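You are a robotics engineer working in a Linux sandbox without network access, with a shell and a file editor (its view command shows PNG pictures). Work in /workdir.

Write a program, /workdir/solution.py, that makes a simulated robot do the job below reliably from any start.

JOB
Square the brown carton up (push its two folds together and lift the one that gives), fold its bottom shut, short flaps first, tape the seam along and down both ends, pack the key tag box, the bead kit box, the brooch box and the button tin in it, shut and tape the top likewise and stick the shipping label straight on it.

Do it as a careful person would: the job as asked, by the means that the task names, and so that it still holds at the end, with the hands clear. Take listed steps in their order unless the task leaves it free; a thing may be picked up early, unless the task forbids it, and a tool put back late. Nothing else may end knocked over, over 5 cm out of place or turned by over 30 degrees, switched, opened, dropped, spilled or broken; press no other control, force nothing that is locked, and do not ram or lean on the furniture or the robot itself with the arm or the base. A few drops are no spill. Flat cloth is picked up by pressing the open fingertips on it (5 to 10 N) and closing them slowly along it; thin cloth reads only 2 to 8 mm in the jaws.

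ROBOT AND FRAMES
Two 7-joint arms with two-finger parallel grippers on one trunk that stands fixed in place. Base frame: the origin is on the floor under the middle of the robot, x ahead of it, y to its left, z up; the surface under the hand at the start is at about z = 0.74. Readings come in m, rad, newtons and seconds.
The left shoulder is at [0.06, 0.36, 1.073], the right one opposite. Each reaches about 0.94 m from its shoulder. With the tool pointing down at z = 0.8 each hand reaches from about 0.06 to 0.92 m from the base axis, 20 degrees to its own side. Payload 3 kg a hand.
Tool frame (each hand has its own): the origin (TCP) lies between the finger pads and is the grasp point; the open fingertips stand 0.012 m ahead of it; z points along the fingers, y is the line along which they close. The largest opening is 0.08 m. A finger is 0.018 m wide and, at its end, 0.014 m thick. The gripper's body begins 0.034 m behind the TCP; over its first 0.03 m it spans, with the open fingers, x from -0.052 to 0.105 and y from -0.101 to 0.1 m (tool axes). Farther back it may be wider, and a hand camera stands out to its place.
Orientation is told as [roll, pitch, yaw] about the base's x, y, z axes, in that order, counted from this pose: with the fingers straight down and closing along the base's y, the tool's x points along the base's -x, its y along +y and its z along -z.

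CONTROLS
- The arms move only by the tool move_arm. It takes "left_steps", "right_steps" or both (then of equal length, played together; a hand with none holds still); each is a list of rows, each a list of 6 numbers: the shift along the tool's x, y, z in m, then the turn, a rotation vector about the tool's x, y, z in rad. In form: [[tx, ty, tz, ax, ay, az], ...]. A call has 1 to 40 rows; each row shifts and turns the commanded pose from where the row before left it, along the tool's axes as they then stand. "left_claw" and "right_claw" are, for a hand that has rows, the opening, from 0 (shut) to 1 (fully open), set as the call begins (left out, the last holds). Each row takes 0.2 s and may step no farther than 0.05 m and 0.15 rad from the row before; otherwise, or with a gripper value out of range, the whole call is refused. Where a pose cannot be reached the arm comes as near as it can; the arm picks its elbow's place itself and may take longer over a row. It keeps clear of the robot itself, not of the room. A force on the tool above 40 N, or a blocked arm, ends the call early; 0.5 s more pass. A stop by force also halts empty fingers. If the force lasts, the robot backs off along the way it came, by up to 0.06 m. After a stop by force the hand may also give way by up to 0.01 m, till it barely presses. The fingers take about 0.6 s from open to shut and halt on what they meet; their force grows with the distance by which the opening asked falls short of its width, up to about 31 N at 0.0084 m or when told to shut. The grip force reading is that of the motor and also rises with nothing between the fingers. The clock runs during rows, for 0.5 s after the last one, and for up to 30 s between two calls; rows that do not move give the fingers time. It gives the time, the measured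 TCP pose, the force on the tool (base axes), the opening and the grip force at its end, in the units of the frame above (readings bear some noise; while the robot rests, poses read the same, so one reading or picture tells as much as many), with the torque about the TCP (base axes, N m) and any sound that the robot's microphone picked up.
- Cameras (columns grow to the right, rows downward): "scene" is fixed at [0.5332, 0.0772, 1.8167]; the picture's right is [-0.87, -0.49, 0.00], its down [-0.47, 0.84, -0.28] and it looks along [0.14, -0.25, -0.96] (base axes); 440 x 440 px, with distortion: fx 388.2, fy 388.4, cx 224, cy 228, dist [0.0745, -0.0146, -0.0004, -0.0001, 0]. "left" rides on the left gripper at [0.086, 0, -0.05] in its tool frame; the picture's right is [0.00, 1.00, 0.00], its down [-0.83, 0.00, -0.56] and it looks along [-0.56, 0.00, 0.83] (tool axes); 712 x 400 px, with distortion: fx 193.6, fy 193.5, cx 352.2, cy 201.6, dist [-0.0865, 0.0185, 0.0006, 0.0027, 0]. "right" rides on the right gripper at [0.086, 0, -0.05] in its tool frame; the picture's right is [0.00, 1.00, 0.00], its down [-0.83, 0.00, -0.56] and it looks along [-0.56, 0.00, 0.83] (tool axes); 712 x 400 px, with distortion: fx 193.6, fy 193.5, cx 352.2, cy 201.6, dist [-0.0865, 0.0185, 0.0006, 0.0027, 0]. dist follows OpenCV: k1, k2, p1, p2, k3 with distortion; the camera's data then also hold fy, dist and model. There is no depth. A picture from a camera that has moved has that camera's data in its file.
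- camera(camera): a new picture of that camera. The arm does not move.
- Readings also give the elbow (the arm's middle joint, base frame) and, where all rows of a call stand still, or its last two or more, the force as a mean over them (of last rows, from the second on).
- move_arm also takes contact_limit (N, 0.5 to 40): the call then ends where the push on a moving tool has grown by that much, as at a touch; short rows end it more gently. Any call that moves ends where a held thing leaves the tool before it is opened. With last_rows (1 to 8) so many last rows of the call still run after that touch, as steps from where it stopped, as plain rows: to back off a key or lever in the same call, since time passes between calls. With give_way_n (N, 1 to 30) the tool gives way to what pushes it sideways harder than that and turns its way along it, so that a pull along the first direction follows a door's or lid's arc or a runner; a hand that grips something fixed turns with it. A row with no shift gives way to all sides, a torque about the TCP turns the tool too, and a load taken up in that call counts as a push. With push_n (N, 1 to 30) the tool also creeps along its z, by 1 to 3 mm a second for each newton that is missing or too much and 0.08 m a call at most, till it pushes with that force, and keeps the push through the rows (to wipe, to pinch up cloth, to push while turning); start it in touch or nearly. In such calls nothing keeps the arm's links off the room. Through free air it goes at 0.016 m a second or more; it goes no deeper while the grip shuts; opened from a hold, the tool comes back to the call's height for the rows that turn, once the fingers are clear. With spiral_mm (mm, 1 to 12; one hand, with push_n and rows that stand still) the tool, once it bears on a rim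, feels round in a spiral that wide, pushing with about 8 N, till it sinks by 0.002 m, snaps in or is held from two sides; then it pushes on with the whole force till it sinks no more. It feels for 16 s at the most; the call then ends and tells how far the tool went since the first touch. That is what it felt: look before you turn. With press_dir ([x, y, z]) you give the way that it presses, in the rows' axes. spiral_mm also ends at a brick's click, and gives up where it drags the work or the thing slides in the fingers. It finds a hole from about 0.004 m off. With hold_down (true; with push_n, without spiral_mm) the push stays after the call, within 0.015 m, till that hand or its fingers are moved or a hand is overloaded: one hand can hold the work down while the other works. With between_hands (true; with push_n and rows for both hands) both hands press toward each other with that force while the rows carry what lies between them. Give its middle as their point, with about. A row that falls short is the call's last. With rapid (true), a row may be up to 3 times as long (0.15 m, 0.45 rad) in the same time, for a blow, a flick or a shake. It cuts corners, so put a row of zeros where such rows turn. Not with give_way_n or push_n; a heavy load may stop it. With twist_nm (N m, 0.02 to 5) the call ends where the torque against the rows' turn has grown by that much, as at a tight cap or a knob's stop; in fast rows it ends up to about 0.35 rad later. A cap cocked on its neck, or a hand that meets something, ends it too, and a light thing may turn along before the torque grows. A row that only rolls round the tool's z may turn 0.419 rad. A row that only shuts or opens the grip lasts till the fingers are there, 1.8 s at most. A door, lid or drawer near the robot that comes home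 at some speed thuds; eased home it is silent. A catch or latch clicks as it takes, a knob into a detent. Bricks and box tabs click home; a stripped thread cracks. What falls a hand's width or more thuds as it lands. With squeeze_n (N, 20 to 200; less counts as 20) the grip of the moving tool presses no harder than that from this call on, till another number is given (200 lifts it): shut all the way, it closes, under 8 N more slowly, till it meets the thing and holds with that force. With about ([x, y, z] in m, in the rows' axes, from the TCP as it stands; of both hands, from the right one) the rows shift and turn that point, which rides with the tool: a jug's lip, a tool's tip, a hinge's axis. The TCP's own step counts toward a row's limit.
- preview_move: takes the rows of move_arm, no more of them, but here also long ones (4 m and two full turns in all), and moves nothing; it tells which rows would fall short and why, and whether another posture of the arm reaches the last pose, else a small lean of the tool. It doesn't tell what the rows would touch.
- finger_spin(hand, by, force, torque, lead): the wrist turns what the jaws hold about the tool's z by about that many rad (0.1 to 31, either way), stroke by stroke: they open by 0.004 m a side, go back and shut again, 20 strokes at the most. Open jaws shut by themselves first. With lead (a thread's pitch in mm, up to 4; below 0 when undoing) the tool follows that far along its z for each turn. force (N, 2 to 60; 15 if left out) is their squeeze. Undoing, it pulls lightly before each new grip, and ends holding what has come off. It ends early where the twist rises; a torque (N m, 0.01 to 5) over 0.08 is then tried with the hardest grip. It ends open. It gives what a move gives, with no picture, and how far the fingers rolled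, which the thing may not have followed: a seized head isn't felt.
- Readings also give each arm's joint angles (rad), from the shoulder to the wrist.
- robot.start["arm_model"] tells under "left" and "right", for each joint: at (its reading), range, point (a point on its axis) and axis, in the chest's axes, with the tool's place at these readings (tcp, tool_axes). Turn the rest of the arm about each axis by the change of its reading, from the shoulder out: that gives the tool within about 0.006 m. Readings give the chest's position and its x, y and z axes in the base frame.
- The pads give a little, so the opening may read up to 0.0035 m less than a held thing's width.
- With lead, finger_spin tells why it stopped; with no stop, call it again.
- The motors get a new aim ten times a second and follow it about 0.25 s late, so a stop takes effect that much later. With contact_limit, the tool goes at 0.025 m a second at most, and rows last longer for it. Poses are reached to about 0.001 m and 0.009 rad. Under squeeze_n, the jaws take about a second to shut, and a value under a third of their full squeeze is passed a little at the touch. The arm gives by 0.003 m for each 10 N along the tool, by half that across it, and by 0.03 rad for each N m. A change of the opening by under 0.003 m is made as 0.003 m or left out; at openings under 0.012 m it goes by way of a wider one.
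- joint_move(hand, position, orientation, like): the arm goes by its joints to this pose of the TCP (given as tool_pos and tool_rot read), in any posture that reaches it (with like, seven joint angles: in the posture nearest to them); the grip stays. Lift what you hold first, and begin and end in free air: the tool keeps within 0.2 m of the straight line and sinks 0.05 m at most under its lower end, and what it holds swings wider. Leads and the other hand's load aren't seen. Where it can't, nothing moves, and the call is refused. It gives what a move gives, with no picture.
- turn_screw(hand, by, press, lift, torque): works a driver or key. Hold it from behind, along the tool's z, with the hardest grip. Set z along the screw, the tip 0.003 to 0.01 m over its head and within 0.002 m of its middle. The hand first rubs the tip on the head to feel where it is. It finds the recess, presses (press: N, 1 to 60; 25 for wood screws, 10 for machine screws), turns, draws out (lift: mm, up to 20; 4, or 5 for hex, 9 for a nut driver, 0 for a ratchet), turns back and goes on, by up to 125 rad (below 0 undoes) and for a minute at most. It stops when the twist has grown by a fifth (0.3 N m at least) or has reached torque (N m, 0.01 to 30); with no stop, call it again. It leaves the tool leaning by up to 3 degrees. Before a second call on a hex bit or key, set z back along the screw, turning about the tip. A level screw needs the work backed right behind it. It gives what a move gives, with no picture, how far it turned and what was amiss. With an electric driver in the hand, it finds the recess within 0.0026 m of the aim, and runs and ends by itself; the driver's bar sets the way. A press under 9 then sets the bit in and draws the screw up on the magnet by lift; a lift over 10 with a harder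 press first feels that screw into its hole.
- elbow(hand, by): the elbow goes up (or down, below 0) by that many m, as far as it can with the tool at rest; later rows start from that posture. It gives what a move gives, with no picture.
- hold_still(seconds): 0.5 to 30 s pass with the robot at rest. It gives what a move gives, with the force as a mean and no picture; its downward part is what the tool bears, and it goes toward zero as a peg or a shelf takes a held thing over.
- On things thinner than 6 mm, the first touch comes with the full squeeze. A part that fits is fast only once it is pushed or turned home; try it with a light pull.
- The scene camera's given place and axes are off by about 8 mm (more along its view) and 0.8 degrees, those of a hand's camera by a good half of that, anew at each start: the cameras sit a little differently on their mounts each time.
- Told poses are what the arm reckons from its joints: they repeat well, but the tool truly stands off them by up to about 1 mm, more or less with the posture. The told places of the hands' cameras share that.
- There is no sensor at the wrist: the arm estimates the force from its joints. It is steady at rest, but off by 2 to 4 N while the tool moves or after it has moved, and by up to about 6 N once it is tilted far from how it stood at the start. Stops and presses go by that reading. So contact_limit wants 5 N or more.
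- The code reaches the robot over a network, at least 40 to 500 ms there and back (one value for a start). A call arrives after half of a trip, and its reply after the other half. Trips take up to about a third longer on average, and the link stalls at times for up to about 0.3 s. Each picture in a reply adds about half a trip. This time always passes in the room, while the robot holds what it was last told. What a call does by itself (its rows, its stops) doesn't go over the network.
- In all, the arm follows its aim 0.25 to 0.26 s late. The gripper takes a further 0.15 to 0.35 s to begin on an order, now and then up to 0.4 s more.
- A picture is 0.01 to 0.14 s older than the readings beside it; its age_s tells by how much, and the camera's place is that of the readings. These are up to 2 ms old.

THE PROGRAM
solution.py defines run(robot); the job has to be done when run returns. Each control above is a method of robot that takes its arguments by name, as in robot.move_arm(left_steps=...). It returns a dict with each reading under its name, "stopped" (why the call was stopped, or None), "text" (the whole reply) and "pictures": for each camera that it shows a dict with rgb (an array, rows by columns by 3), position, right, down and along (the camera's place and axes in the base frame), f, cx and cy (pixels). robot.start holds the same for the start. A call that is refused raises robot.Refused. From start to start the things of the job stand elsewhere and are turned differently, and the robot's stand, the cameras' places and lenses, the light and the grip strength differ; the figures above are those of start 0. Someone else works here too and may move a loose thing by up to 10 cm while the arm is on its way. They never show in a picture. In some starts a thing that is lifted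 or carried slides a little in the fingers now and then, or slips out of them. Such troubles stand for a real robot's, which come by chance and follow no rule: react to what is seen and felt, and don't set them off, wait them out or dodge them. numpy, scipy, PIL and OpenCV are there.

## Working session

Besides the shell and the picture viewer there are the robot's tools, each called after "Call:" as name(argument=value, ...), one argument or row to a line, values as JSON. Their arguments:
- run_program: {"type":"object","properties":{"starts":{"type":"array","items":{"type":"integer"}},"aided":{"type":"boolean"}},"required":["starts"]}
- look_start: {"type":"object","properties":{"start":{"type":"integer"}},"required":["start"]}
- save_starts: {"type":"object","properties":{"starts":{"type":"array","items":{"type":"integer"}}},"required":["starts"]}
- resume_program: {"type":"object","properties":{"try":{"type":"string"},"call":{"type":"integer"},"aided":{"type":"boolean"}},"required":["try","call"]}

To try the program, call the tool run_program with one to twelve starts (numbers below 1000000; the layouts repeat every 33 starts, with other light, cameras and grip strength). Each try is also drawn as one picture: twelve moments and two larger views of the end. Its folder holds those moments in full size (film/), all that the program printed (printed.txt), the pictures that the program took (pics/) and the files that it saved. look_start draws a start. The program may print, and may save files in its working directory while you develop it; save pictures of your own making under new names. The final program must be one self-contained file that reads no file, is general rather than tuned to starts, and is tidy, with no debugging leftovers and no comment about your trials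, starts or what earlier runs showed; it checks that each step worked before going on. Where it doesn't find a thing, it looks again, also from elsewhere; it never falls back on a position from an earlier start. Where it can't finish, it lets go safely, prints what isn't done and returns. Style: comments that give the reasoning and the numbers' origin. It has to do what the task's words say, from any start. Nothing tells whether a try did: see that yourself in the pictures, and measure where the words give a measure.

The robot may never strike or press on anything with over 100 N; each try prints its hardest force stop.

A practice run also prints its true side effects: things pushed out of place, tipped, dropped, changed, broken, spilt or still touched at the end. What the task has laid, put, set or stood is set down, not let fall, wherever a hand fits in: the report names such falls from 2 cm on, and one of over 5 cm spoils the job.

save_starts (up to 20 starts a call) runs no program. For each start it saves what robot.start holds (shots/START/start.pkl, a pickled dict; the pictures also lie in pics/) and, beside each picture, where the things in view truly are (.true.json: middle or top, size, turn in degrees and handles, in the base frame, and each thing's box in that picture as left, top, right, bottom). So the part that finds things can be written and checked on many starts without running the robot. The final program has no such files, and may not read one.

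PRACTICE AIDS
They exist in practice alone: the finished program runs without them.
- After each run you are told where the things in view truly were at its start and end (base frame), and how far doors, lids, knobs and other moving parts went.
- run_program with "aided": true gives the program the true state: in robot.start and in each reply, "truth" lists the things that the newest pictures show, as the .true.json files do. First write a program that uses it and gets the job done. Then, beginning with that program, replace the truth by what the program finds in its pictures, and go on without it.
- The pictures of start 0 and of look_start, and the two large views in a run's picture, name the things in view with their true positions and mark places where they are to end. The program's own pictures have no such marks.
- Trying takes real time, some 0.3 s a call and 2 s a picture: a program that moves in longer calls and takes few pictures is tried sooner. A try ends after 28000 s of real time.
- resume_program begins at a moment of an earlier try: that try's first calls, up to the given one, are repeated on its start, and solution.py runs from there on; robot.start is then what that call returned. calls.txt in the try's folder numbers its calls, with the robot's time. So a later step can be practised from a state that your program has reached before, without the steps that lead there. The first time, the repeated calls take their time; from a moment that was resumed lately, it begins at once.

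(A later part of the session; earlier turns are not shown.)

```bash
cd /workdir && cat src/c_poses.py
```

```text
# ---------------------------------------------------------------- the things, and how the hands meet them
# The flat carton's frame lies on the table under its middle: x runs from the fold that gives when it
# is lifted to the other fold, y toward the top flaps. The box's frame lies in its middle: x runs
# along the seam toward the right hand, z toward the flaps that are up. Sizes are the things' own.

LEN, WID, HGT, FLAP, CARD = 0.22, 0.15, 0.101, 0.075, 0.0035
END, SIDE, TOP = LEN / 2 + CARD, WID / 2 + CARD, HGT / 2 + CARD     # outer faces, from the box's middle
ON_FLAPS, ON_BOTTOM = TABLE + FLAP + HGT / 2, TABLE + 0.052         # heights of the standing box's middle
FLAPS = {'right': (1, 0), 'left': (-1, 0), 'far': (0, 1), 'near': (0, -1)}      # outward, in the box's frame
WORK_YAW, TAPE_YAW, LABEL_YAW = -87, -53, -38       # headings of the seam at which the arms have most freedom
# Each of the goods has its colour and its half sizes; the fingers close along its y.
GOODS = {'bead kit box': ('purple', vec(0.0425, 0.024, 0.017)), 'brooch box': ('pink', vec(0.025, 0.03, 0.016)),
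         'key tag box': ('green', vec(0.045, 0.0225, 0.014)), 'button tin': ('yellow', vec(0.0255, 0.0255, 0.014))}
LABEL, LABEL_HEIGHT = vec(0.057, 0.038), TABLE + 0.075      # its half sizes, and where it lies on the feeder
LABEL_GOAL, SLANTS = pose((0, -0.033, TOP)), (0, -12, 12, -25)      # on one long flap, as the leaflet shows it
SPIN_RANGE, DRAG_RANGE = (-124, -30), (-105, -45)      # headings that the line between the hands may have
TIP = vec(-0.009, 0, 0.012)             # the fingertips' edge on the side away from the camera
FINGERTIP = vec(0, 0, 0.012)
OUTWARD = {'left': -1, 'right': 1}      # each hand's side, along the carton's x


def together(stages):
    """Turns a list of poses for both hands into a path for each hand."""
    return {hand: [stage[hand] for stage in stages] for hand in stages[0]}


def rolled(frame, angle):
    return frame @ pose(rotation=turn((1, 0, 0), angle))


def leaning(lean, camera):
    """The fingers down and by `lean` toward the level direction `camera`, on which side the camera is."""
    return axes(vec(*camera, 0) * sind(lean) - UP * cosd(lean), vec(*camera, 0) * cosd(lean) + UP * sind(lean))


def drag_pose(hand, frame, reach, height):
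    """Shut fingertips `height` over the flat carton, `reach` to their side of the frame."""
    end = OUTWARD[hand]
    return frame @ placed((end * reach, 0, 2 * CARD + height), leaning(0, (end, 0)), FINGERTIP)


def fold_poses(flat, angle, press, rise=0., down=0.):
    """The hands on the two folds when the tube is open by `angle` and its lower wall rises by `rise`
    toward the left. They press `press` into the folds, and the right hand `down` along its wall."""
    span = LEN + 0.002
    foot = vec(span / 2 - WID / 2 * cosd(min(angle, 90)), 0, CARD)      # keeps the tube's middle in place
    wall = vec(cosd(angle - rise), 0, sind(angle - rise))
    left_fold = foot + span * vec(-cosd(rise), 0, sind(rise))
    right_fold = foot + (WID - down) * wall
    # The left hand leans back before the rising wall, but keeps its camera higher than the goods. In the
    # end the wall lies against the hand's body, 0.043 m beside and 0.057 m behind the fingertips.
    back = np.clip(angle - 50, 0, 20)
    height = 0.018 * sind(back) + np.interp(angle, (45, 70), (0, 0.012))
    slope = cosd(angle) / sind(angle) if angle > 45 else 1.
    body = (height + 0.043 * sind(back) + 0.057 * cosd(back)) * slope - 0.043 * cosd(back) + 0.057 * sind(back)
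    left = left_fold + vec(press - CARD * sind(angle) + min(height * slope, body), 0, height - CARD)
    # The right hand leans over the tube and hooks its fingers round the fold, to push it down as well.
    over = np.interp(angle, (35, 75), (0, 44))
    lap = np.interp(angle, (40, 70), (CARD, 0.009))
    right = right_fold + vec(CARD * sind(angle) - press, 0, 0.6 * CARD * sind(over))
    return {'left': flat @ placed(left, leaning(-back, (-1, 0)), TIP),
            'right': flat @ placed(right, leaning(over, (1, 0)), TIP - (0, 0, lap))}


def clamp_pose(hand, box, along, press, near):
    """A hand with its open fingertips end-on against its end wall, `along` from the middle toward the box's z,
    where its camera is. Set across the wall's width, the four fingertips also hold the tube square. They
    slip if they lean much, so the wrist is only 10 degrees higher and `near` degrees nearer to the robot."""
    end, camera = OUTWARD[hand], box[:3, 2]
    lean = camera @ (10 * UP + near * np.cross(box[:3, 0], UP))
    # At 0.04 m from the middle, the hand's body clears the table while the box lies on its side.
    point = at(box, (end * (END - press + 0.009 * abs(sind(lean))), 0.04, along))
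    return placed(point, axes(-end * cosd(lean) * box[:3, 0] - sind(lean) * camera, camera), FINGERTIP)


def roll_paths(hand, box, goal, along):
    """A hand's ways of clamping the box, taking it up, round its seam by a quarter turn and down to `goal`."""
    high = TABLE + np.hypot(SIDE, HGT / 2 + FLAP) + 0.025
    first, last = raised(box, high - box[2, 3]), raised(goal, high - goal[2, 3])
    way = [box] + [blend(first, last, share) for share in sweep(0, 1, 1 / 9)] + [goal]
    return [[clamp_pose(hand, box, along, -0.025, near)] + [clamp_pose(hand, T, along, 0.006, near) for T in way]
            + [clamp_pose(hand, goal, along, -0.02, near)] for near in (-8, 0, 8)]


def on_flap(flap, angle, radius):
    """The point of the box that lies `radius` from a flap's crease when that is folded in by `angle`."""
    outward = vec(*FLAPS[flap], 0)
    crease = outward * (END - CARD / 2, SIDE - CARD / 2, 0) + UP * HGT / 2
    return crease + radius * (UP * cosd(angle) - outward * sind(angle))


def flap_pose(box, flap, angle, radius=FLAP + 0.0005, beside=0.):
    """The right hand's fingertips on the outside of a flap that is folded by `angle`: `radius` from its crease
    and then `beside` outward. They press down by 0.003 m, which is 8 N and keeps the light box in place."""
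    outward = vec(*FLAPS[flap], 0)
    face = outward * cosd(angle) + UP * sind(angle)
    point = on_flap(flap, angle, radius) + face * CARD / 2 + outward * beside - UP * 0.003
    if outward[0]:
        # Leaning so, the hand with its camera fits between the upright long flaps down to 0.02 m under the rim.
        return box @ placed(point + (0, 0.013, -CARD), leaning(24, (0, 1)), TIP)
    # A lean lifts the camera over the far flap, which is folded first.
    return box @ placed(point, leaning(15 if flap == 'near' else 0, (0, 1)), FINGERTIP)


def brace_pose(box, height):
    """The right hand's open fingertips `height` over the edge of the upright right flap, leaning out of the way."""
    return box @ placed(on_flap('right', 0, FLAP + height), leaning(-22, (1, 0)), FINGERTIP)


def opening_pose(box, angle):
    """The left hand's fingertips as they draw the near flap outward to `angle` (below 0): first by its edge,
    pressing on it, and farther round with their own edge on its inner face."""
    radius = np.interp(angle, (-115, -85, -50, 0), (0.068, 0.07, FLAP - 0.002, FLAP + 0.0005))
    lift = 0.009 * max(0., -cosd(angle) / sind(-angle)) if angle < -90 else 0.
    return box @ placed(on_flap('near', angle, radius) + (-0.062, 0, lift - 0.003), leaning(0, (0, -1)), FINGERTIP)


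def raising_pose(box, angle, radius=0.064):
    """The left hand's fingertips outside the near flap, leaning so that they can get under it."""
    return box @ placed(on_flap('near', angle, radius), turn(UP, -40) @ leaning(-30, (0, -1)), FINGERTIP)


def spin_pose(hand, frame, reach):
    """A hand with its open fingers against the wall that lies `reach` to its side of the frame. Only their
    flat sides grip, so the right hand stands upright; the left one leans out, to leave the wrists room."""
    end = OUTWARD[hand]
    lean, roll, depth = (2, 8, 0.022) if hand == 'right' else (-25, 20, 0.03)
    return frame @ placed((end * reach, 0, TOP - depth), turn((1, 0, 0), roll) @ leaning(lean, (end, 0)), TIP)


def hold_pose(box, height):
    """The left hand with one finger on each long flap, leaning away from where the gun comes."""
    return box @ placed((-0.09, 0, TOP + height), leaning(45, (1, 0)), TIP)


# The gun's frame lies in its middle: x from the handle to the roller, z up while it lies on the table.
# It is taken next to the roll, where the roller has the least leverage on the grip.
GUN_GRIP = pose((-0.04, -0.0165, 0), leaning(28, (1, 0)))
ROLLER, ROLLER_RADIUS, GUN_MIDDLE = vec(0.141, -0.05, 0), 0.012, 0.029
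ROLL, ROLL_RADIUS = vec(0.038, 0.007, 0), 0.055


def gun_pose(box, x, z, lean):
    """The gun with its roller's rim x beyond the box's end and z over its top, and its handle `lean` ahead."""
    rotation = axes((0, -1, 0), (sind(lean), 0, -cosd(lean)))
    return box @ placed((END + ROLLER_RADIUS + x, 0, TOP + ROLLER_RADIUS + z), rotation, ROLLER)


def tape_way(box):
    """The gun's way: down beside the end wall, up it, round the corner without touching it, along the seam
    to beyond its middle, and up till the tape parts. The leans keep the roll off the box and the table."""
    return [gun_pose(box, *stage) for stage in (
        (0.04, 0.07, -56), (0.012, -0.064, -56), (0.006, -0.012, -56), (0, 0.01, -35), (-0.024, 0.008, -10),
        (-0.14, 0, -10), (-0.095, 0.11, -20))]


def packing_pose(box, y, height):
    """Where one of the goods lies across the box, with its middle at that y and that height over the table."""
    return box @ level(0, y, TABLE + height - box[2, 3], 90)


def pinch_pose(frame, x, z, pitch, slant):
    """Shut fingertips, one over the other, at x and z of a label's frame (x runs toward the end that isn't held).
    Their pads slope down by `pitch`. Turning them in their own plane, by `slant`, doesn't bend the label."""
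    ahead = vec(cosd(pitch), 0, -sind(pitch)) * cosd(slant) + (0, sind(slant), 0)
    return frame @ placed((x, 0, z), axes(ahead, (0, 1, 0)), FINGERTIP)


def peel_path(label, slant):
    """The lower finger goes under the end that the feeder holds out; from the fourth pose on the label is drawn up.
    The pitch lets the hand's body clear the table."""
    return [pinch_pose(label, x, z, 42, slant) for x, z in (
        (-0.09, 0.13), (-0.09, 0.05), (-0.06, 0.013), (-0.038, 0.01), (-0.035, 0.02), (-0.02, 0.06), (-0.02, 0.14))]


def lay_path(goal, slant):
    """The label hangs at 50 degrees. Its free end is set down first, and the rest follows on an arc round it.
    The last two poses take the fingers away."""
    arc = [(LABEL[0] - 0.096 * cosd(angle), 0.096 * sind(angle), 42) for angle in (50, 42, 34, 26)]
    path = [pinch_pose(goal, *stage, slant)
            for stage in arc + [(-0.034, 0.028, 48), (-0.036, 0.019, 55), (-0.07, 0.02, 55), (-0.15, 0.1, 55)]]
    return [raised(path[0], 0.06), raised(path[0], 0.01)] + path


def rub_pose(frame, x, z):
    """The right hand's open fingertips across a label that lies at that frame, leaning away from the left hand."""
    return frame @ placed((x, 0, z), leaning(-20, (1, 0)), (0.009, 0, 0.012))


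def grasp_pose(name, spin, offset, depth, lean=0., tilt=0.):
    """The left hand on one of the goods, in its frame: `offset` from its middle toward the camera, with the
    fingertips `depth` under its top."""
    rotation = turn((1, 0, 0), tilt) @ leaning(lean, (-1, 0))
    return level(0, 0, 0, spin) @ pose((-offset, 0, GOODS[name][1][2] + FINGERTIP[2] - depth), rotation)


def view_pose(target, azimuth, distance=0.42, lean=20):
    """A hand whose camera looks at the target from that far, toward `azimuth`. The target is 12 degrees over
    the picture's middle, where the fingers don't hide it."""
    ahead = vec(cosd(azimuth), sind(azimuth), 0)
    eye = target - distance * (ahead * sind(lean + 22) - UP * cosd(lean + 22))
    return placed(eye, leaning(-lean, -ahead[:2]), (0.086, 0, -0.05))


def hand_points(opening):
    """Points on the outside of fingers, body, camera and wrist, in the tool's frame."""
    fingers = [(x, side * (opening / 2 + y), z) for x in (-0.01, 0.01) for side in (-1, 1)
               for y, z in ((0, 0.012), (0.014, 0.012), (0.02, -0.01), (0.026, -0.03))]
    body = [(x, y, z) for x, z in ((-0.032, -0.034), (0.032, -0.034), (-0.032, -0.1), (0.032, -0.1))
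            for y in sweep(-0.1, 0.1, 0.025)]
    camera = [(x, y, z) for x, z in ((-0.052, -0.045), (0.065, -0.056), (0.101, -0.056), (0.11, -0.075))
              for y in (-0.025, 0, 0.025)]
    wrist = [(0.05 * cosd(a), 0.05 * sind(a), z) for a in range(0, 360, 45) for z in (-0.13, -0.19, -0.25)]
    return np.array(fingers + body + camera + wrist)


def hand_boxes(tools):
    """Body, camera and wrist of a hand at these poses, with the 0.01 m that the robot keeps its arms apart."""
    return [(T @ pose((x, 0, z)), half) for T in tools for x, z, half in (
        (0, -0.067, (0.045, 0.11, 0.045)), (0.05, -0.075, (0.07, 0.035, 0.035)), (0, -0.18, (0.06, 0.06, 0.09)))]


def clearance(points, things):
    """How far the points keep from things that are given as boxes, by their frames and half sizes."""
    return min(np.min((np.abs(at(inv(frame), points)) - half).max(-1)) for frame, half in things)


def work_points():
    """Points of hands, carton and tape roll where they come near the table, for work at the origin."""
    flat, upright, low = (level(0, 0, z, WORK_YAW) for z in (TABLE, ON_FLAPS, ON_BOTTOM))
    lying = rolled(raised(flat, SIDE), 90)
    tools = [T for angle in (0, 45, 90) for T in fold_poses(flat, angle, -0.012).values()]
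    for hand in HANDS:
        tools += [clamp_pose(hand, box, along, press, 0) for press in (-0.025, 0.006) for box, along in
                  ((lying, 0.035), (lying, -0.02), (rolled(upright, 180), -0.02), (low, 0.035))]
        tools += [spin_pose(hand, level(0, 0, ON_BOTTOM, yaw), END + 0.025) for yaw in sweep(*SPIN_RANGE, 15)]
    return np.vstack([at(T, hand_points(0.04)) for T in tools] + [flat_points(flat)]
                     + [drum(flat, 0, np.hypot(END, SIDE) + 0.01, 0.001)]
                     + [drum(gun, ROLL, ROLL_RADIUS, 0.03) for gun in tape_way(level(0, 0, ON_BOTTOM, TAPE_YAW))[:2]])


def flat_points(flat):
    return at(flat, [(x, y, 0.005) for x in sweep(-0.187, 0.187, 0.04) for y in sweep(-0.126, 0.126, 0.04)])
```

```bash
cd /workdir && cat src/d_eyes.py
```

```text
# ---------------------------------------------------------------- seeing
# A colour is told by its tint: the logarithms of red over green and of blue over green, less the table's.
# That takes out shade and the camera's colour cast. The tints below were measured on the things.

TINTS = {'table': (0, 0), 'white': (0.125, -0.13), 'brown': (0.34, -0.445), 'green': (-0.15, -0.23),
         'purple': (0.29, 0.23), 'pink': (0.45, 0.01), 'yellow': (0.23, -0.545), 'red': (1.13, -0.23),
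         'orange': (0.58, -1.12)}
CELL = 0.005
GRID = np.stack(np.meshgrid(np.arange(0.3, 1.1, CELL), np.arange(-0.85, 0.6, CELL), indexing='ij'), -1)
PADS = vec(0, 0.0325, 0.1018)           # the middle between the open fingers' pads in a rightly set camera's frame
CUBE = np.array([(x, y, z) for x in (-1, 1) for y in (-1, 1) for z in (-1, 1)])


def block(frame, middle, half):
    return at(frame, middle + CUBE * half)


def drum(frame, middle, radius, half):
    return at(frame, [middle + vec(radius * cosd(a), radius * sind(a), z) for a in range(0, 360, 15)
                      for z in (-half, half)])


def carton_shape(box, skew=0., upper=(0, 0, 0, 0), lower=(0, 0, 0, 0)):
    """The walls and flaps, with the end walls turned by `skew` and the flaps folded in by those angles."""
    panels, across = [], vec(sind(skew), cosd(skew), 0)
    for (x, y), *folds in zip(FLAPS.values(), upper, lower):
        middle = vec(x * (END - CARD / 2), 0, 0) + y * (SIDE - CARD / 2) * across
        along, half = (across, SIDE) if x else (vec(1, 0, 0), END)
        outward = np.cross(along, UP) * (x or -y)
        panels.append(block(box @ pose(middle, axes(UP, along)), 0, (half, CARD / 2, HGT / 2)))
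        for fold, up in zip(folds, (UP, -UP)):
            flap = pose(middle + up * HGT / 2, axes(up * cosd(fold) - outward * sind(fold), along))
            panels.append(block(box @ flap, UP * FLAP / 2, (half - CARD, CARD / 2, FLAP / 2)))
    return panels


def flat_shape(flat):
    """The walls, and the flaps, which are a little narrower. It rests 2 degrees open, which lifts the right fold."""
    fold, crease, gap = (LEN + WID) / 2, (LEN - WID) / 2, WID * sind(2)
    return [at(flat, [(x, y, z) for y in (-half, half) for x, z in (
        (-fold - beyond, 0), (-fold - beyond, 2 * CARD), (-crease, 2 * CARD + gap), (fold + beyond, 2 * CARD + gap),
        (fold + beyond, gap), (crease, 0))]) for beyond, half in ((0.002, HGT / 2), (-0.001, HGT / 2 + FLAP))]


def gun_shape(gun):
    return [block(gun, vec(-0.0865, -0.0165, 0), (0.0665, 0.011, 0.014)),
            drum(gun, ROLL, ROLL_RADIUS, 0.025)]


class View:
    """A picture from a hand's camera."""

    def __init__(self, hand, picture, mounts, table=None):
        self.hand, self.mounts, self.found = hand, mounts, {}
        self.told = pose(picture['position'], axes(picture['along'], picture['right']))
        self.focal, self.middle = vec(picture['f'], picture['fy']), vec(picture['cx'], picture['cy'])
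        self.lens = picture['dist']
        logs = np.log(cv2.GaussianBlur(np.asarray(picture['rgb'], np.float32), (0, 0), 0.7) + 4)
        colours = np.dstack([logs[..., 0] - logs[..., 1], logs[..., 2] - logs[..., 1], logs.mean(2)])
        if table is None:
            # The table is the bluest of what fills much of the middle of the work area.
            seen = self.read(colours, self.pixels(np.insert(GRID[52:110, 50:250], 2, TABLE, 2))).reshape(-1, 3)
            seen = seen[np.isfinite(seen[:, 0])]
            table = np.median(seen[seen[:, 1] - seen[:, 0] > np.median(seen[:, 1] - seen[:, 0])], 0)
        self.table, self.tint, self.light = table, (colours - table)[..., :2], np.exp(colours[..., 2] - table[2])

    def bearings(self, points, mounts=None):
        """Where the points lie on a plane 1 m before the camera."""
        mount = (mounts or self.mounts)[self.hand]
        local = at(inv(self.told @ placed(PADS + mount[:3], Rotation.from_rotvec(mount[3:]).as_matrix(), PADS)), points)
        return local[..., :2] / np.maximum(local[..., 2:], 1e-3)

    def pixels(self, points, mounts=None):
        x, y = np.moveaxis(self.bearings(points, mounts), -1, 0)
        k1, k2, p1, p2, k3 = self.lens
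        r2 = x * x + y * y
        gain = 1 + r2 * (k1 + r2 * (k2 + r2 * k3))
        return self.middle + self.focal * np.stack([x * gain + 2 * p1 * x * y + p2 * (r2 + 2 * x * x),
                                                    y * gain + 2 * p2 * x * y + p1 * (r2 + 2 * y * y)], -1)

    @staticmethod
    def read(image, pixels):
        """The image's values at a table of pixels; not a number outside it."""
        return cv2.remap(np.asarray(image, np.float32), np.clip(pixels, -9, 9999).astype(np.float32), None,
                         cv2.INTER_LINEAR, borderValue=(np.nan,) * 4)

    def shows(self, colour):
        """Where the picture is nearer to that colour than to any other."""
        if not self.found:
            nearest = np.argmin([((self.tint - tint) ** 2).sum(2) for tint in TINTS.values()], 0)
            self.found = {name: nearest == i for i, name in enumerate(TINTS)}
            # Black has any tint. It is told from shade by being less than half as bright as things near it.
            self.found['black'] = self.light < 0.42 * ndimage.maximum_filter(self.light, 41)
        return self.found[colour]

    def toward(self, *colours):
        """How far each pixel lies on the way from the table's colour to one of those."""
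        return np.max([self.tint @ vec(*TINTS[name]) / np.sum(np.square(TINTS[name])) for name in colours], 0)

    def outline(self, solids):
        """Points on the outline of convex solids, as weights of their corners, and the outward directions."""
        corners, first = np.vstack(solids), np.cumsum([0] + [len(solid) for solid in solids])
        plane = self.bearings(corners) * self.focal
        hulls = [n + cv2.convexHull(plane[n:m].astype(np.float32), returnPoints=False)[:, 0]
                 for n, m in zip(first, first[1:])]
        begin, end = np.concatenate(hulls), np.concatenate([np.roll(hull, -1) for hull in hulls])
        lengths = np.linalg.norm(plane[end] - plane[begin], axis=1) + 1e-9
        outward = (plane[end] - plane[begin])[:, ::-1] * (1, -1) / lengths[:, None]
        counts = np.minimum(np.round(lengths / 4), 60).astype(int)
        edge = np.repeat(np.arange(len(begin)), counts)
        share = ((np.arange(len(edge)) - np.repeat(np.cumsum(counts) - counts, counts) + 0.5) / counts[edge])[:, None]
        ends = np.eye(len(corners))[begin[edge]], np.eye(len(corners))[end[edge]]
        weights = (1 - share) * ends[0] + share * ends[1]
        # A point is on the outline if the place 1.5 pixels outside it lies in no solid.
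        beyond = (self.bearings(weights @ corners) * self.focal + 1.5 * outward[edge]) @ outward.T
        beyond -= (plane[begin] * outward).sum(1)
        free = (np.maximum.reduceat(beyond, np.cumsum([0] + [len(hull) for hull in hulls[:-1]]), 1) > 0).all(1)
        way = self.pixels((weights + 0.01 * (ends[1] - ends[0])) @ corners) - self.pixels(weights @ corners)
        return weights[free], (way[:, ::-1] * (1, -1) / np.linalg.norm(way + 1e-12, axis=1)[:, None])[free]

    def edges(self, solids, evidence, reach):
        """Seeks the edge, where `evidence` falls from 1 to 0, within `reach` steps of each outline point. A step
        is a pixel, or 0.002 m where that is more. Gives the points' weights, their outward steps, by how many
        of those the edges lie out, and how many were sought."""
        weights, outward = self.outline(solids)
        if not len(weights):
            return weights, outward, np.zeros(0), 0
        points, steps = weights @ np.vstack(solids), np.arange(-reach - 3, reach + 4)
        zoom = np.maximum(1, 0.002 * self.focal[0] / np.linalg.norm(points - self.told[:3, 3], axis=1))[:, None]
        profile = self.read(evidence, self.pixels(points)[:, None] + (outward * zoom)[:, None] * steps[:, None])
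        stretch = np.lib.stride_tricks.sliding_window_view(profile, 6, 1)
        inner, here, after, outer = stretch[..., :3].max(2), stretch[..., 2], stretch[..., 3], stretch[..., 3:].min(2)
        half = (inner + outer) / 2
        crossing = (inner > 0.65) & (here >= half) & (after < half) & (outer < 0.3 * np.maximum(inner, 1))
        offsets = np.where(crossing, steps[2:-3] + (here - half) / np.where(crossing, here - after, 1), np.inf)
        offsets = offsets[np.arange(len(offsets)), np.abs(offsets).argmin(1)]
        hit = np.isfinite(offsets)
        return weights[hit], (outward / zoom)[hit], offsets[hit], np.isfinite(profile[:, reach + 3]).sum()


def fit(views, evidence, shape, guess, doubt, reaches=(16, 10, 6, 4, 3, 2), calibrate=False):
    """Changes the numbers `guess`, each uncertain by its `doubt`, till the outline of shape(numbers) lies on the
    edges in the views. Gives the numbers and the share of the outline that lies within a pixel of an edge.
    One more number is fitted, the fringe that blur adds to an outline, and on demand the cameras' mounts."""
    mounts, size = views[0].mounts, len(guess)
    if calibrate:
        guess, doubt = np.r_[(guess, *mounts.values())], np.r_[doubt, np.tile(np.repeat((0.0002, 0.006), 3), 2)]
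    guess, doubt = np.r_[guess, 0], np.r_[doubt, 0.2]
    numbers, support = guess, 0.

    def mounted(trial):
        return dict(zip(HANDS, trial[size:-1].reshape(2, 6))) if calibrate else mounts

    def outwardness(trial):
        corners = np.vstack(shape(trial[:size]))
        return trial[-1] + np.concatenate([(view.pixels(weights @ corners, mounted(trial)) * outward).sum(1)
                                           for view, (weights, outward, _, _) in zip(views, found)])

    for reach in reaches:
        solids = shape(numbers[:size])
        found = [view.edges(solids, image, reach) for view, image in zip(views, evidence)]
        offsets, before = np.concatenate([edges[2] for edges in found]) - numbers[-1], outwardness(numbers)
        if len(offsets) < 8:
            return numbers[:size], 0.
        slopes = np.column_stack([(outwardness(numbers + step) - before) * 100 for step in np.diag(doubt / 100)])
        change = np.zeros(len(numbers))
        for _ in range(6):
            # Edges far off the outline belong to something else, and weigh little.
            weighted = slopes.T / (1 + ((offsets - slopes @ change) / (reach / 4)) ** 2)
            change = np.linalg.solve(weighted @ slopes + np.eye(len(numbers)),
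                                     weighted @ offsets - (numbers - guess) / doubt)
        numbers = numbers + change * doubt
        mounts.update(mounted(numbers))
        support = np.sum(np.abs(offsets - slopes @ change) < 1) / sum(edges[3] for edges in found)
    return numbers[:size], support


def best_fit(views, evidence, shape, guesses, doubt):
    tried = [fit(views, evidence, shape, guess, doubt, (16, 8, 4, 2)) for guess in guesses]
    return fit(views, evidence, shape, max(tried, key=lambda result: result[1])[0], doubt, (4, 3, 2))


def share_of(views, colours, height):
    """For each place of GRID at that height, the share of the views that show one of the colours there."""
    layers = []
    for view in views:
        pixels = view.pixels(np.insert(GRID, 2, height, 2))
        aside, down = np.moveaxis((pixels - view.middle) / view.focal, -1, 0)
        hidden = (down > 0.28) & (np.abs(aside) > 0.28) | (down > 0.8)      # by the open fingers, by the hand
        hidden |= np.linalg.norm(GRID - view.told[:2, 3], axis=2) > 0.65     # too far off to tell
        layers.append(np.where(hidden, np.nan, view.read(np.any([view.shows(name) for name in colours], 0), pixels)))
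    return np.nansum(layers, 0) / np.maximum(np.isfinite(layers).sum(0), 1)


def camera_shift(views):
    """How far the camera of these views sits off its told place. What is dark in all of them is the pads of the
    open fingers, 0.08 m apart; their inner and upper edges give the middle between them."""
    light, view, corners = np.max([view.light for view in views], 0), views[0], []
    for side in (-1, 1):
        left, top = (view.middle + (88 * side - 42, 35)).astype(int)
        window = light[top:top + 100, left:left + 85]
        rows, columns = np.nonzero(largest(ndimage.binary_opening(window < 1.45 * np.percentile(window, 6), iterations=2)))
        corners.append((left + side * (side * columns).min(), top + rows.min()))
    rays = cv2.undistortPoints(((corners - view.middle) / view.focal)[:, None], np.eye(3), np.array(view.lens))[:, 0]
    shift = PADS - 0.08 / (rays[1, 0] - rays[0, 0]) * np.r_[rays.mean(0), 1]
    return shift if np.linalg.norm(shift) < 0.018 and abs(rays[1, 1] - rays[0, 1]) < 0.02 else np.zeros(3)


def largest(mask):
    parts = ndimage.label(mask)[0]
    return parts == np.bincount(parts[mask], minlength=2)[1:].argmax() + 1


def find_table(views):
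    """The places of GRID on the table. What lies on it may cut its bare surface into several parts."""
    parts = ndimage.label(ndimage.binary_opening(share_of(views, ['table'], TABLE) > 0.45, iterations=3))[0]
    bare = (parts > 0) & (np.bincount(parts.ravel())[parts] * CELL ** 2 > 0.015)
    hull = cv2.convexHull(np.argwhere(bare)[:, ::-1].astype(np.int32))
    return cv2.fillConvexPoly(np.zeros(bare.shape, np.uint8), hull, 1) > 0


def find_leaflet(views, table):
    """The room that the leaflet takes, as a box, if there is one. All views agree on white along its foot."""
    white = (share_of(views, ['white'], TABLE) > 0.75) & ndimage.binary_erosion(table, iterations=4)
    foot = GRID[ndimage.binary_opening(white, np.ones((2, 20)))]        # longer than any label on the goods
    if not len(foot):
        return []
    low, high = foot.min(0), foot.max(0)
    frame = pose((low[0], (low[1] + high[1]) / 2, TABLE), turn((0, 1, 0), 15))      # it leans back
    return [(frame @ pose((0.15, 0, 0.2)), (0.15, (high[1] - low[1]) / 2, 0.25))]


def patches(views, colour, height, size):
    return ndimage.gaussian_filter(share_of(views, [colour], height), 0.4 * size / CELL)


def peaks(score, region):
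    """The two or three places that score best in the region or up to 0.04 m outside it."""
    tops = (score == ndimage.maximum_filter(score, 15)) & ndimage.binary_dilation(region, iterations=8)
    best = np.argsort(-score[tops])[:3]
    return [place for place, value in zip(GRID[tops][best], score[tops][best]) if value >= 0.2 * score[tops].max()]


def located(views, evidence, shape, height, guesses, least, calibrate=False):
    """The level pose at that height in which a rigid shape fits the views, or None if it has less support than
    `least`. Many views agree less well than one, but they don't agree by chance either, so less is asked of them."""
    def placed_shape(numbers):
        return shape(level(*numbers[:2], height, numbers[2]))
    if not guesses:
        return None
    numbers, support = best_fit(views, evidence, placed_shape, guesses, (0.03, 0.03, 20))
    if calibrate and support > 0.1:
        numbers, support = fit(views, evidence, placed_shape, numbers, (0.03, 0.03, 20), calibrate=True)
    return level(*numbers[:2], height, numbers[2]) if support >= least / len(views) ** 0.25 else None


def find_flat(views, table, calibrate=False):
    evidence = [view.toward('brown') for view in views]
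    places = peaks(patches(views, 'brown', TABLE + 0.01, 0.25), table)[:1]
    flat = located(views, evidence, flat_shape, TABLE,
                   [(*place, yaw) for place in places for yaw in range(-180, 0, 15)], 0.15)
    if flat is None:
        return None

    # The dark slits between the upper flaps lie a short wall's width from the fold that gives.
    def slit_light(frame):
        points = at(frame, [[((WID - LEN) / 2 + x, y, 0.012) for x in sweep(-0.008, 0.008, 0.001)]
                            for y in (-0.11, -0.09, -0.07, 0.07, 0.09, 0.11)])
        lines = np.vstack([view.read(view.light, view.pixels(points)) for view in views])
        return np.nanmean(lines.min(1) / lines.max(1))
    flat = min((flat, flat @ level(0, 0, 0, 180)), key=slit_light)
    return located(views, evidence, flat_shape, TABLE, [(*flat[:2, 3], heading(flat[:3, 0]))], 0.3, calibrate)


def find_good(views, table, name):
    colour, half = GOODS[name]
    places = peaks(patches(views, colour, TABLE + 1.6 * half[2], 2 * half[0]), table)
    if name == 'button tin':
        # The tin's side mirrors the table; only the yellow paper on its lid stands out.
        return located(views, [view.toward(colour) for view in views],
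                       lambda tin: [drum(tin, UP * half[2], 0.0235, 0.0003)], TABLE + half[2],
                       [(*place, 0) for place in places], 0.6)
    return located(views, [np.linalg.norm(view.tint, axis=2) / 0.24 for view in views],
                   lambda good: [block(good, 0, half)], TABLE + half[2],
                   [(*place, yaw) for place in places for yaw in range(-90, 90, 20)], 0.6)


def find_gun(views, table):
    rolls = peaks(patches(views, 'orange', TABLE + 0.04, 0.11) * patches(views, 'red', TABLE + 0.055, 0.07), table)
    guesses = [(*(roll - (turn(UP, yaw) @ ROLL)[:2]), yaw) for roll in rolls[:1] for yaw in range(-180, 180, 15)]
    return located(views, [1.3 * view.toward('red', 'orange') for view in views], gun_shape, TABLE + GUN_MIDDLE,
                   guesses, 0.42)


def find_label(views, table):
    """The label on its feeder, with x running away from the robot: the feeder holds the near end out."""
    blank, dark = patches(views, 'white', LABEL_HEIGHT, 0.05), patches(views, 'black', LABEL_HEIGHT, 0.11)
    places = peaks(blank ** 3 * dark ** 1.5, table)
    # Closing the print up leaves a blank sheet, and the feeder has a third of the paper's brightness.
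    sheets = [ndimage.grey_closing(view.light, 3) for view in views]
    evidence = [(sheet / ndimage.maximum_filter(sheet, 15) - 0.33) / 0.67 for sheet in sheets]
    return located(views, evidence, lambda frame: [block(frame, 0, (*LABEL, 0.0002))], LABEL_HEIGHT,
                   [(*place, yaw) for place in places for yaw in range(-75, 90, 15)], 0.5)


def find_carton(views, frame_of, guess, uppers, lower):
    """The squared-up carton near the level pose `guess`; frame_of(level pose, skew) gives the box's frame, and
    `uppers` are the ways in which the upper flaps may stand, the likeliest first. Gives the level pose, the skew
    and the flaps' angles, or None."""
    def shape(numbers):
        return carton_shape(frame_of(level(*numbers[:2], guess[2, 3], numbers[2]), numbers[3]), numbers[3],
                            numbers[4:], lower)
    evidence, doubt = [view.toward('brown') for view in views], (0.03, 0.03, 15, 8, 5, 5, 5, 5)
    firsts = [np.r_[guess[:2, 3], heading(guess[:3, 0]), 0, upper] for upper in uppers]
    # A flap that stands before other card makes no difference to the outline, and then the likeliest way counts.
    tried = [fit(views, evidence, shape, first, doubt) for first in firsts]
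    numbers, support = max(tried, key=lambda result: result[1] + 0.03 * (result is tried[0]))
    if support < 0.4:
        shifts = [(x, y, 0, 0, 0, 0, 0, 0) for x in sweep(-0.1, 0.1, 0.05) for y in sweep(-0.1, 0.1, 0.05)]
        numbers, support = best_fit(views, evidence, shape, [first + shift for first in firsts for shift in shifts], doubt)
    return (level(*numbers[:2], guess[2, 3], numbers[2]), numbers[3], numbers[4:]) if support >= 0.3 else None


def taped(views, box, end):
    """Whether tape lies on both sides of that half of the seam. It is redder than the card by 0.2, except where a
    lamp is mirrored in it, which is never at the same place in two views."""
    points = at(box, [[(end * x, y, TOP) for x in sweep(0, 0.1, 0.01)] for y in (-0.008, 0.008, -0.05, 0.05)])
    reds = [view.read(view.tint[..., 0], view.pixels(points)) for view in views]
    return np.any([red[:2] > red[2:] + 0.07 for red in reds], 0).mean() > 0.85


def in_box(view, box, name):
    """How many square millimetres of the box's opening show the colour of one of the goods."""
    x, y = np.meshgrid(sweep(-0.085, 0.085, 0.001), sweep(-0.068, 0.068, 0.001))
    layer = view.read(view.shows(GOODS[name][0]), view.pixels(at(box, np.dstack([x, y, 0 * x + HGT / 2]))))
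    return ndimage.binary_opening(layer > 0.5).sum()


def on_feeder(view, label):
    """Whether the label is still in its place. The bare feeder is half as bright as the table, the paper is brighter."""
    points = [[(x, y, 0) for x in sweep(-0.02, 0.05, 0.005)] for y in sweep(-0.03, 0.03, 0.005)]
    return np.nanmedian(view.read(view.light, view.pixels(at(label, points)))) > 0.8


def find_stuck_label(views, goal):
    """The label on the box. Paper and print are bluer than card and tape."""
    card, paper = TINTS['brown'][1], TINTS['white'][1]
    return located(views, [np.clip((view.tint[..., 1] - card) / (paper - card), 0, 1) for view in views],
                   lambda frame: [block(frame, 0, (*LABEL, 0.0002))], goal[2, 3], [(*goal[:2, 3], heading(goal[:3, 0]))], 0.5)
```

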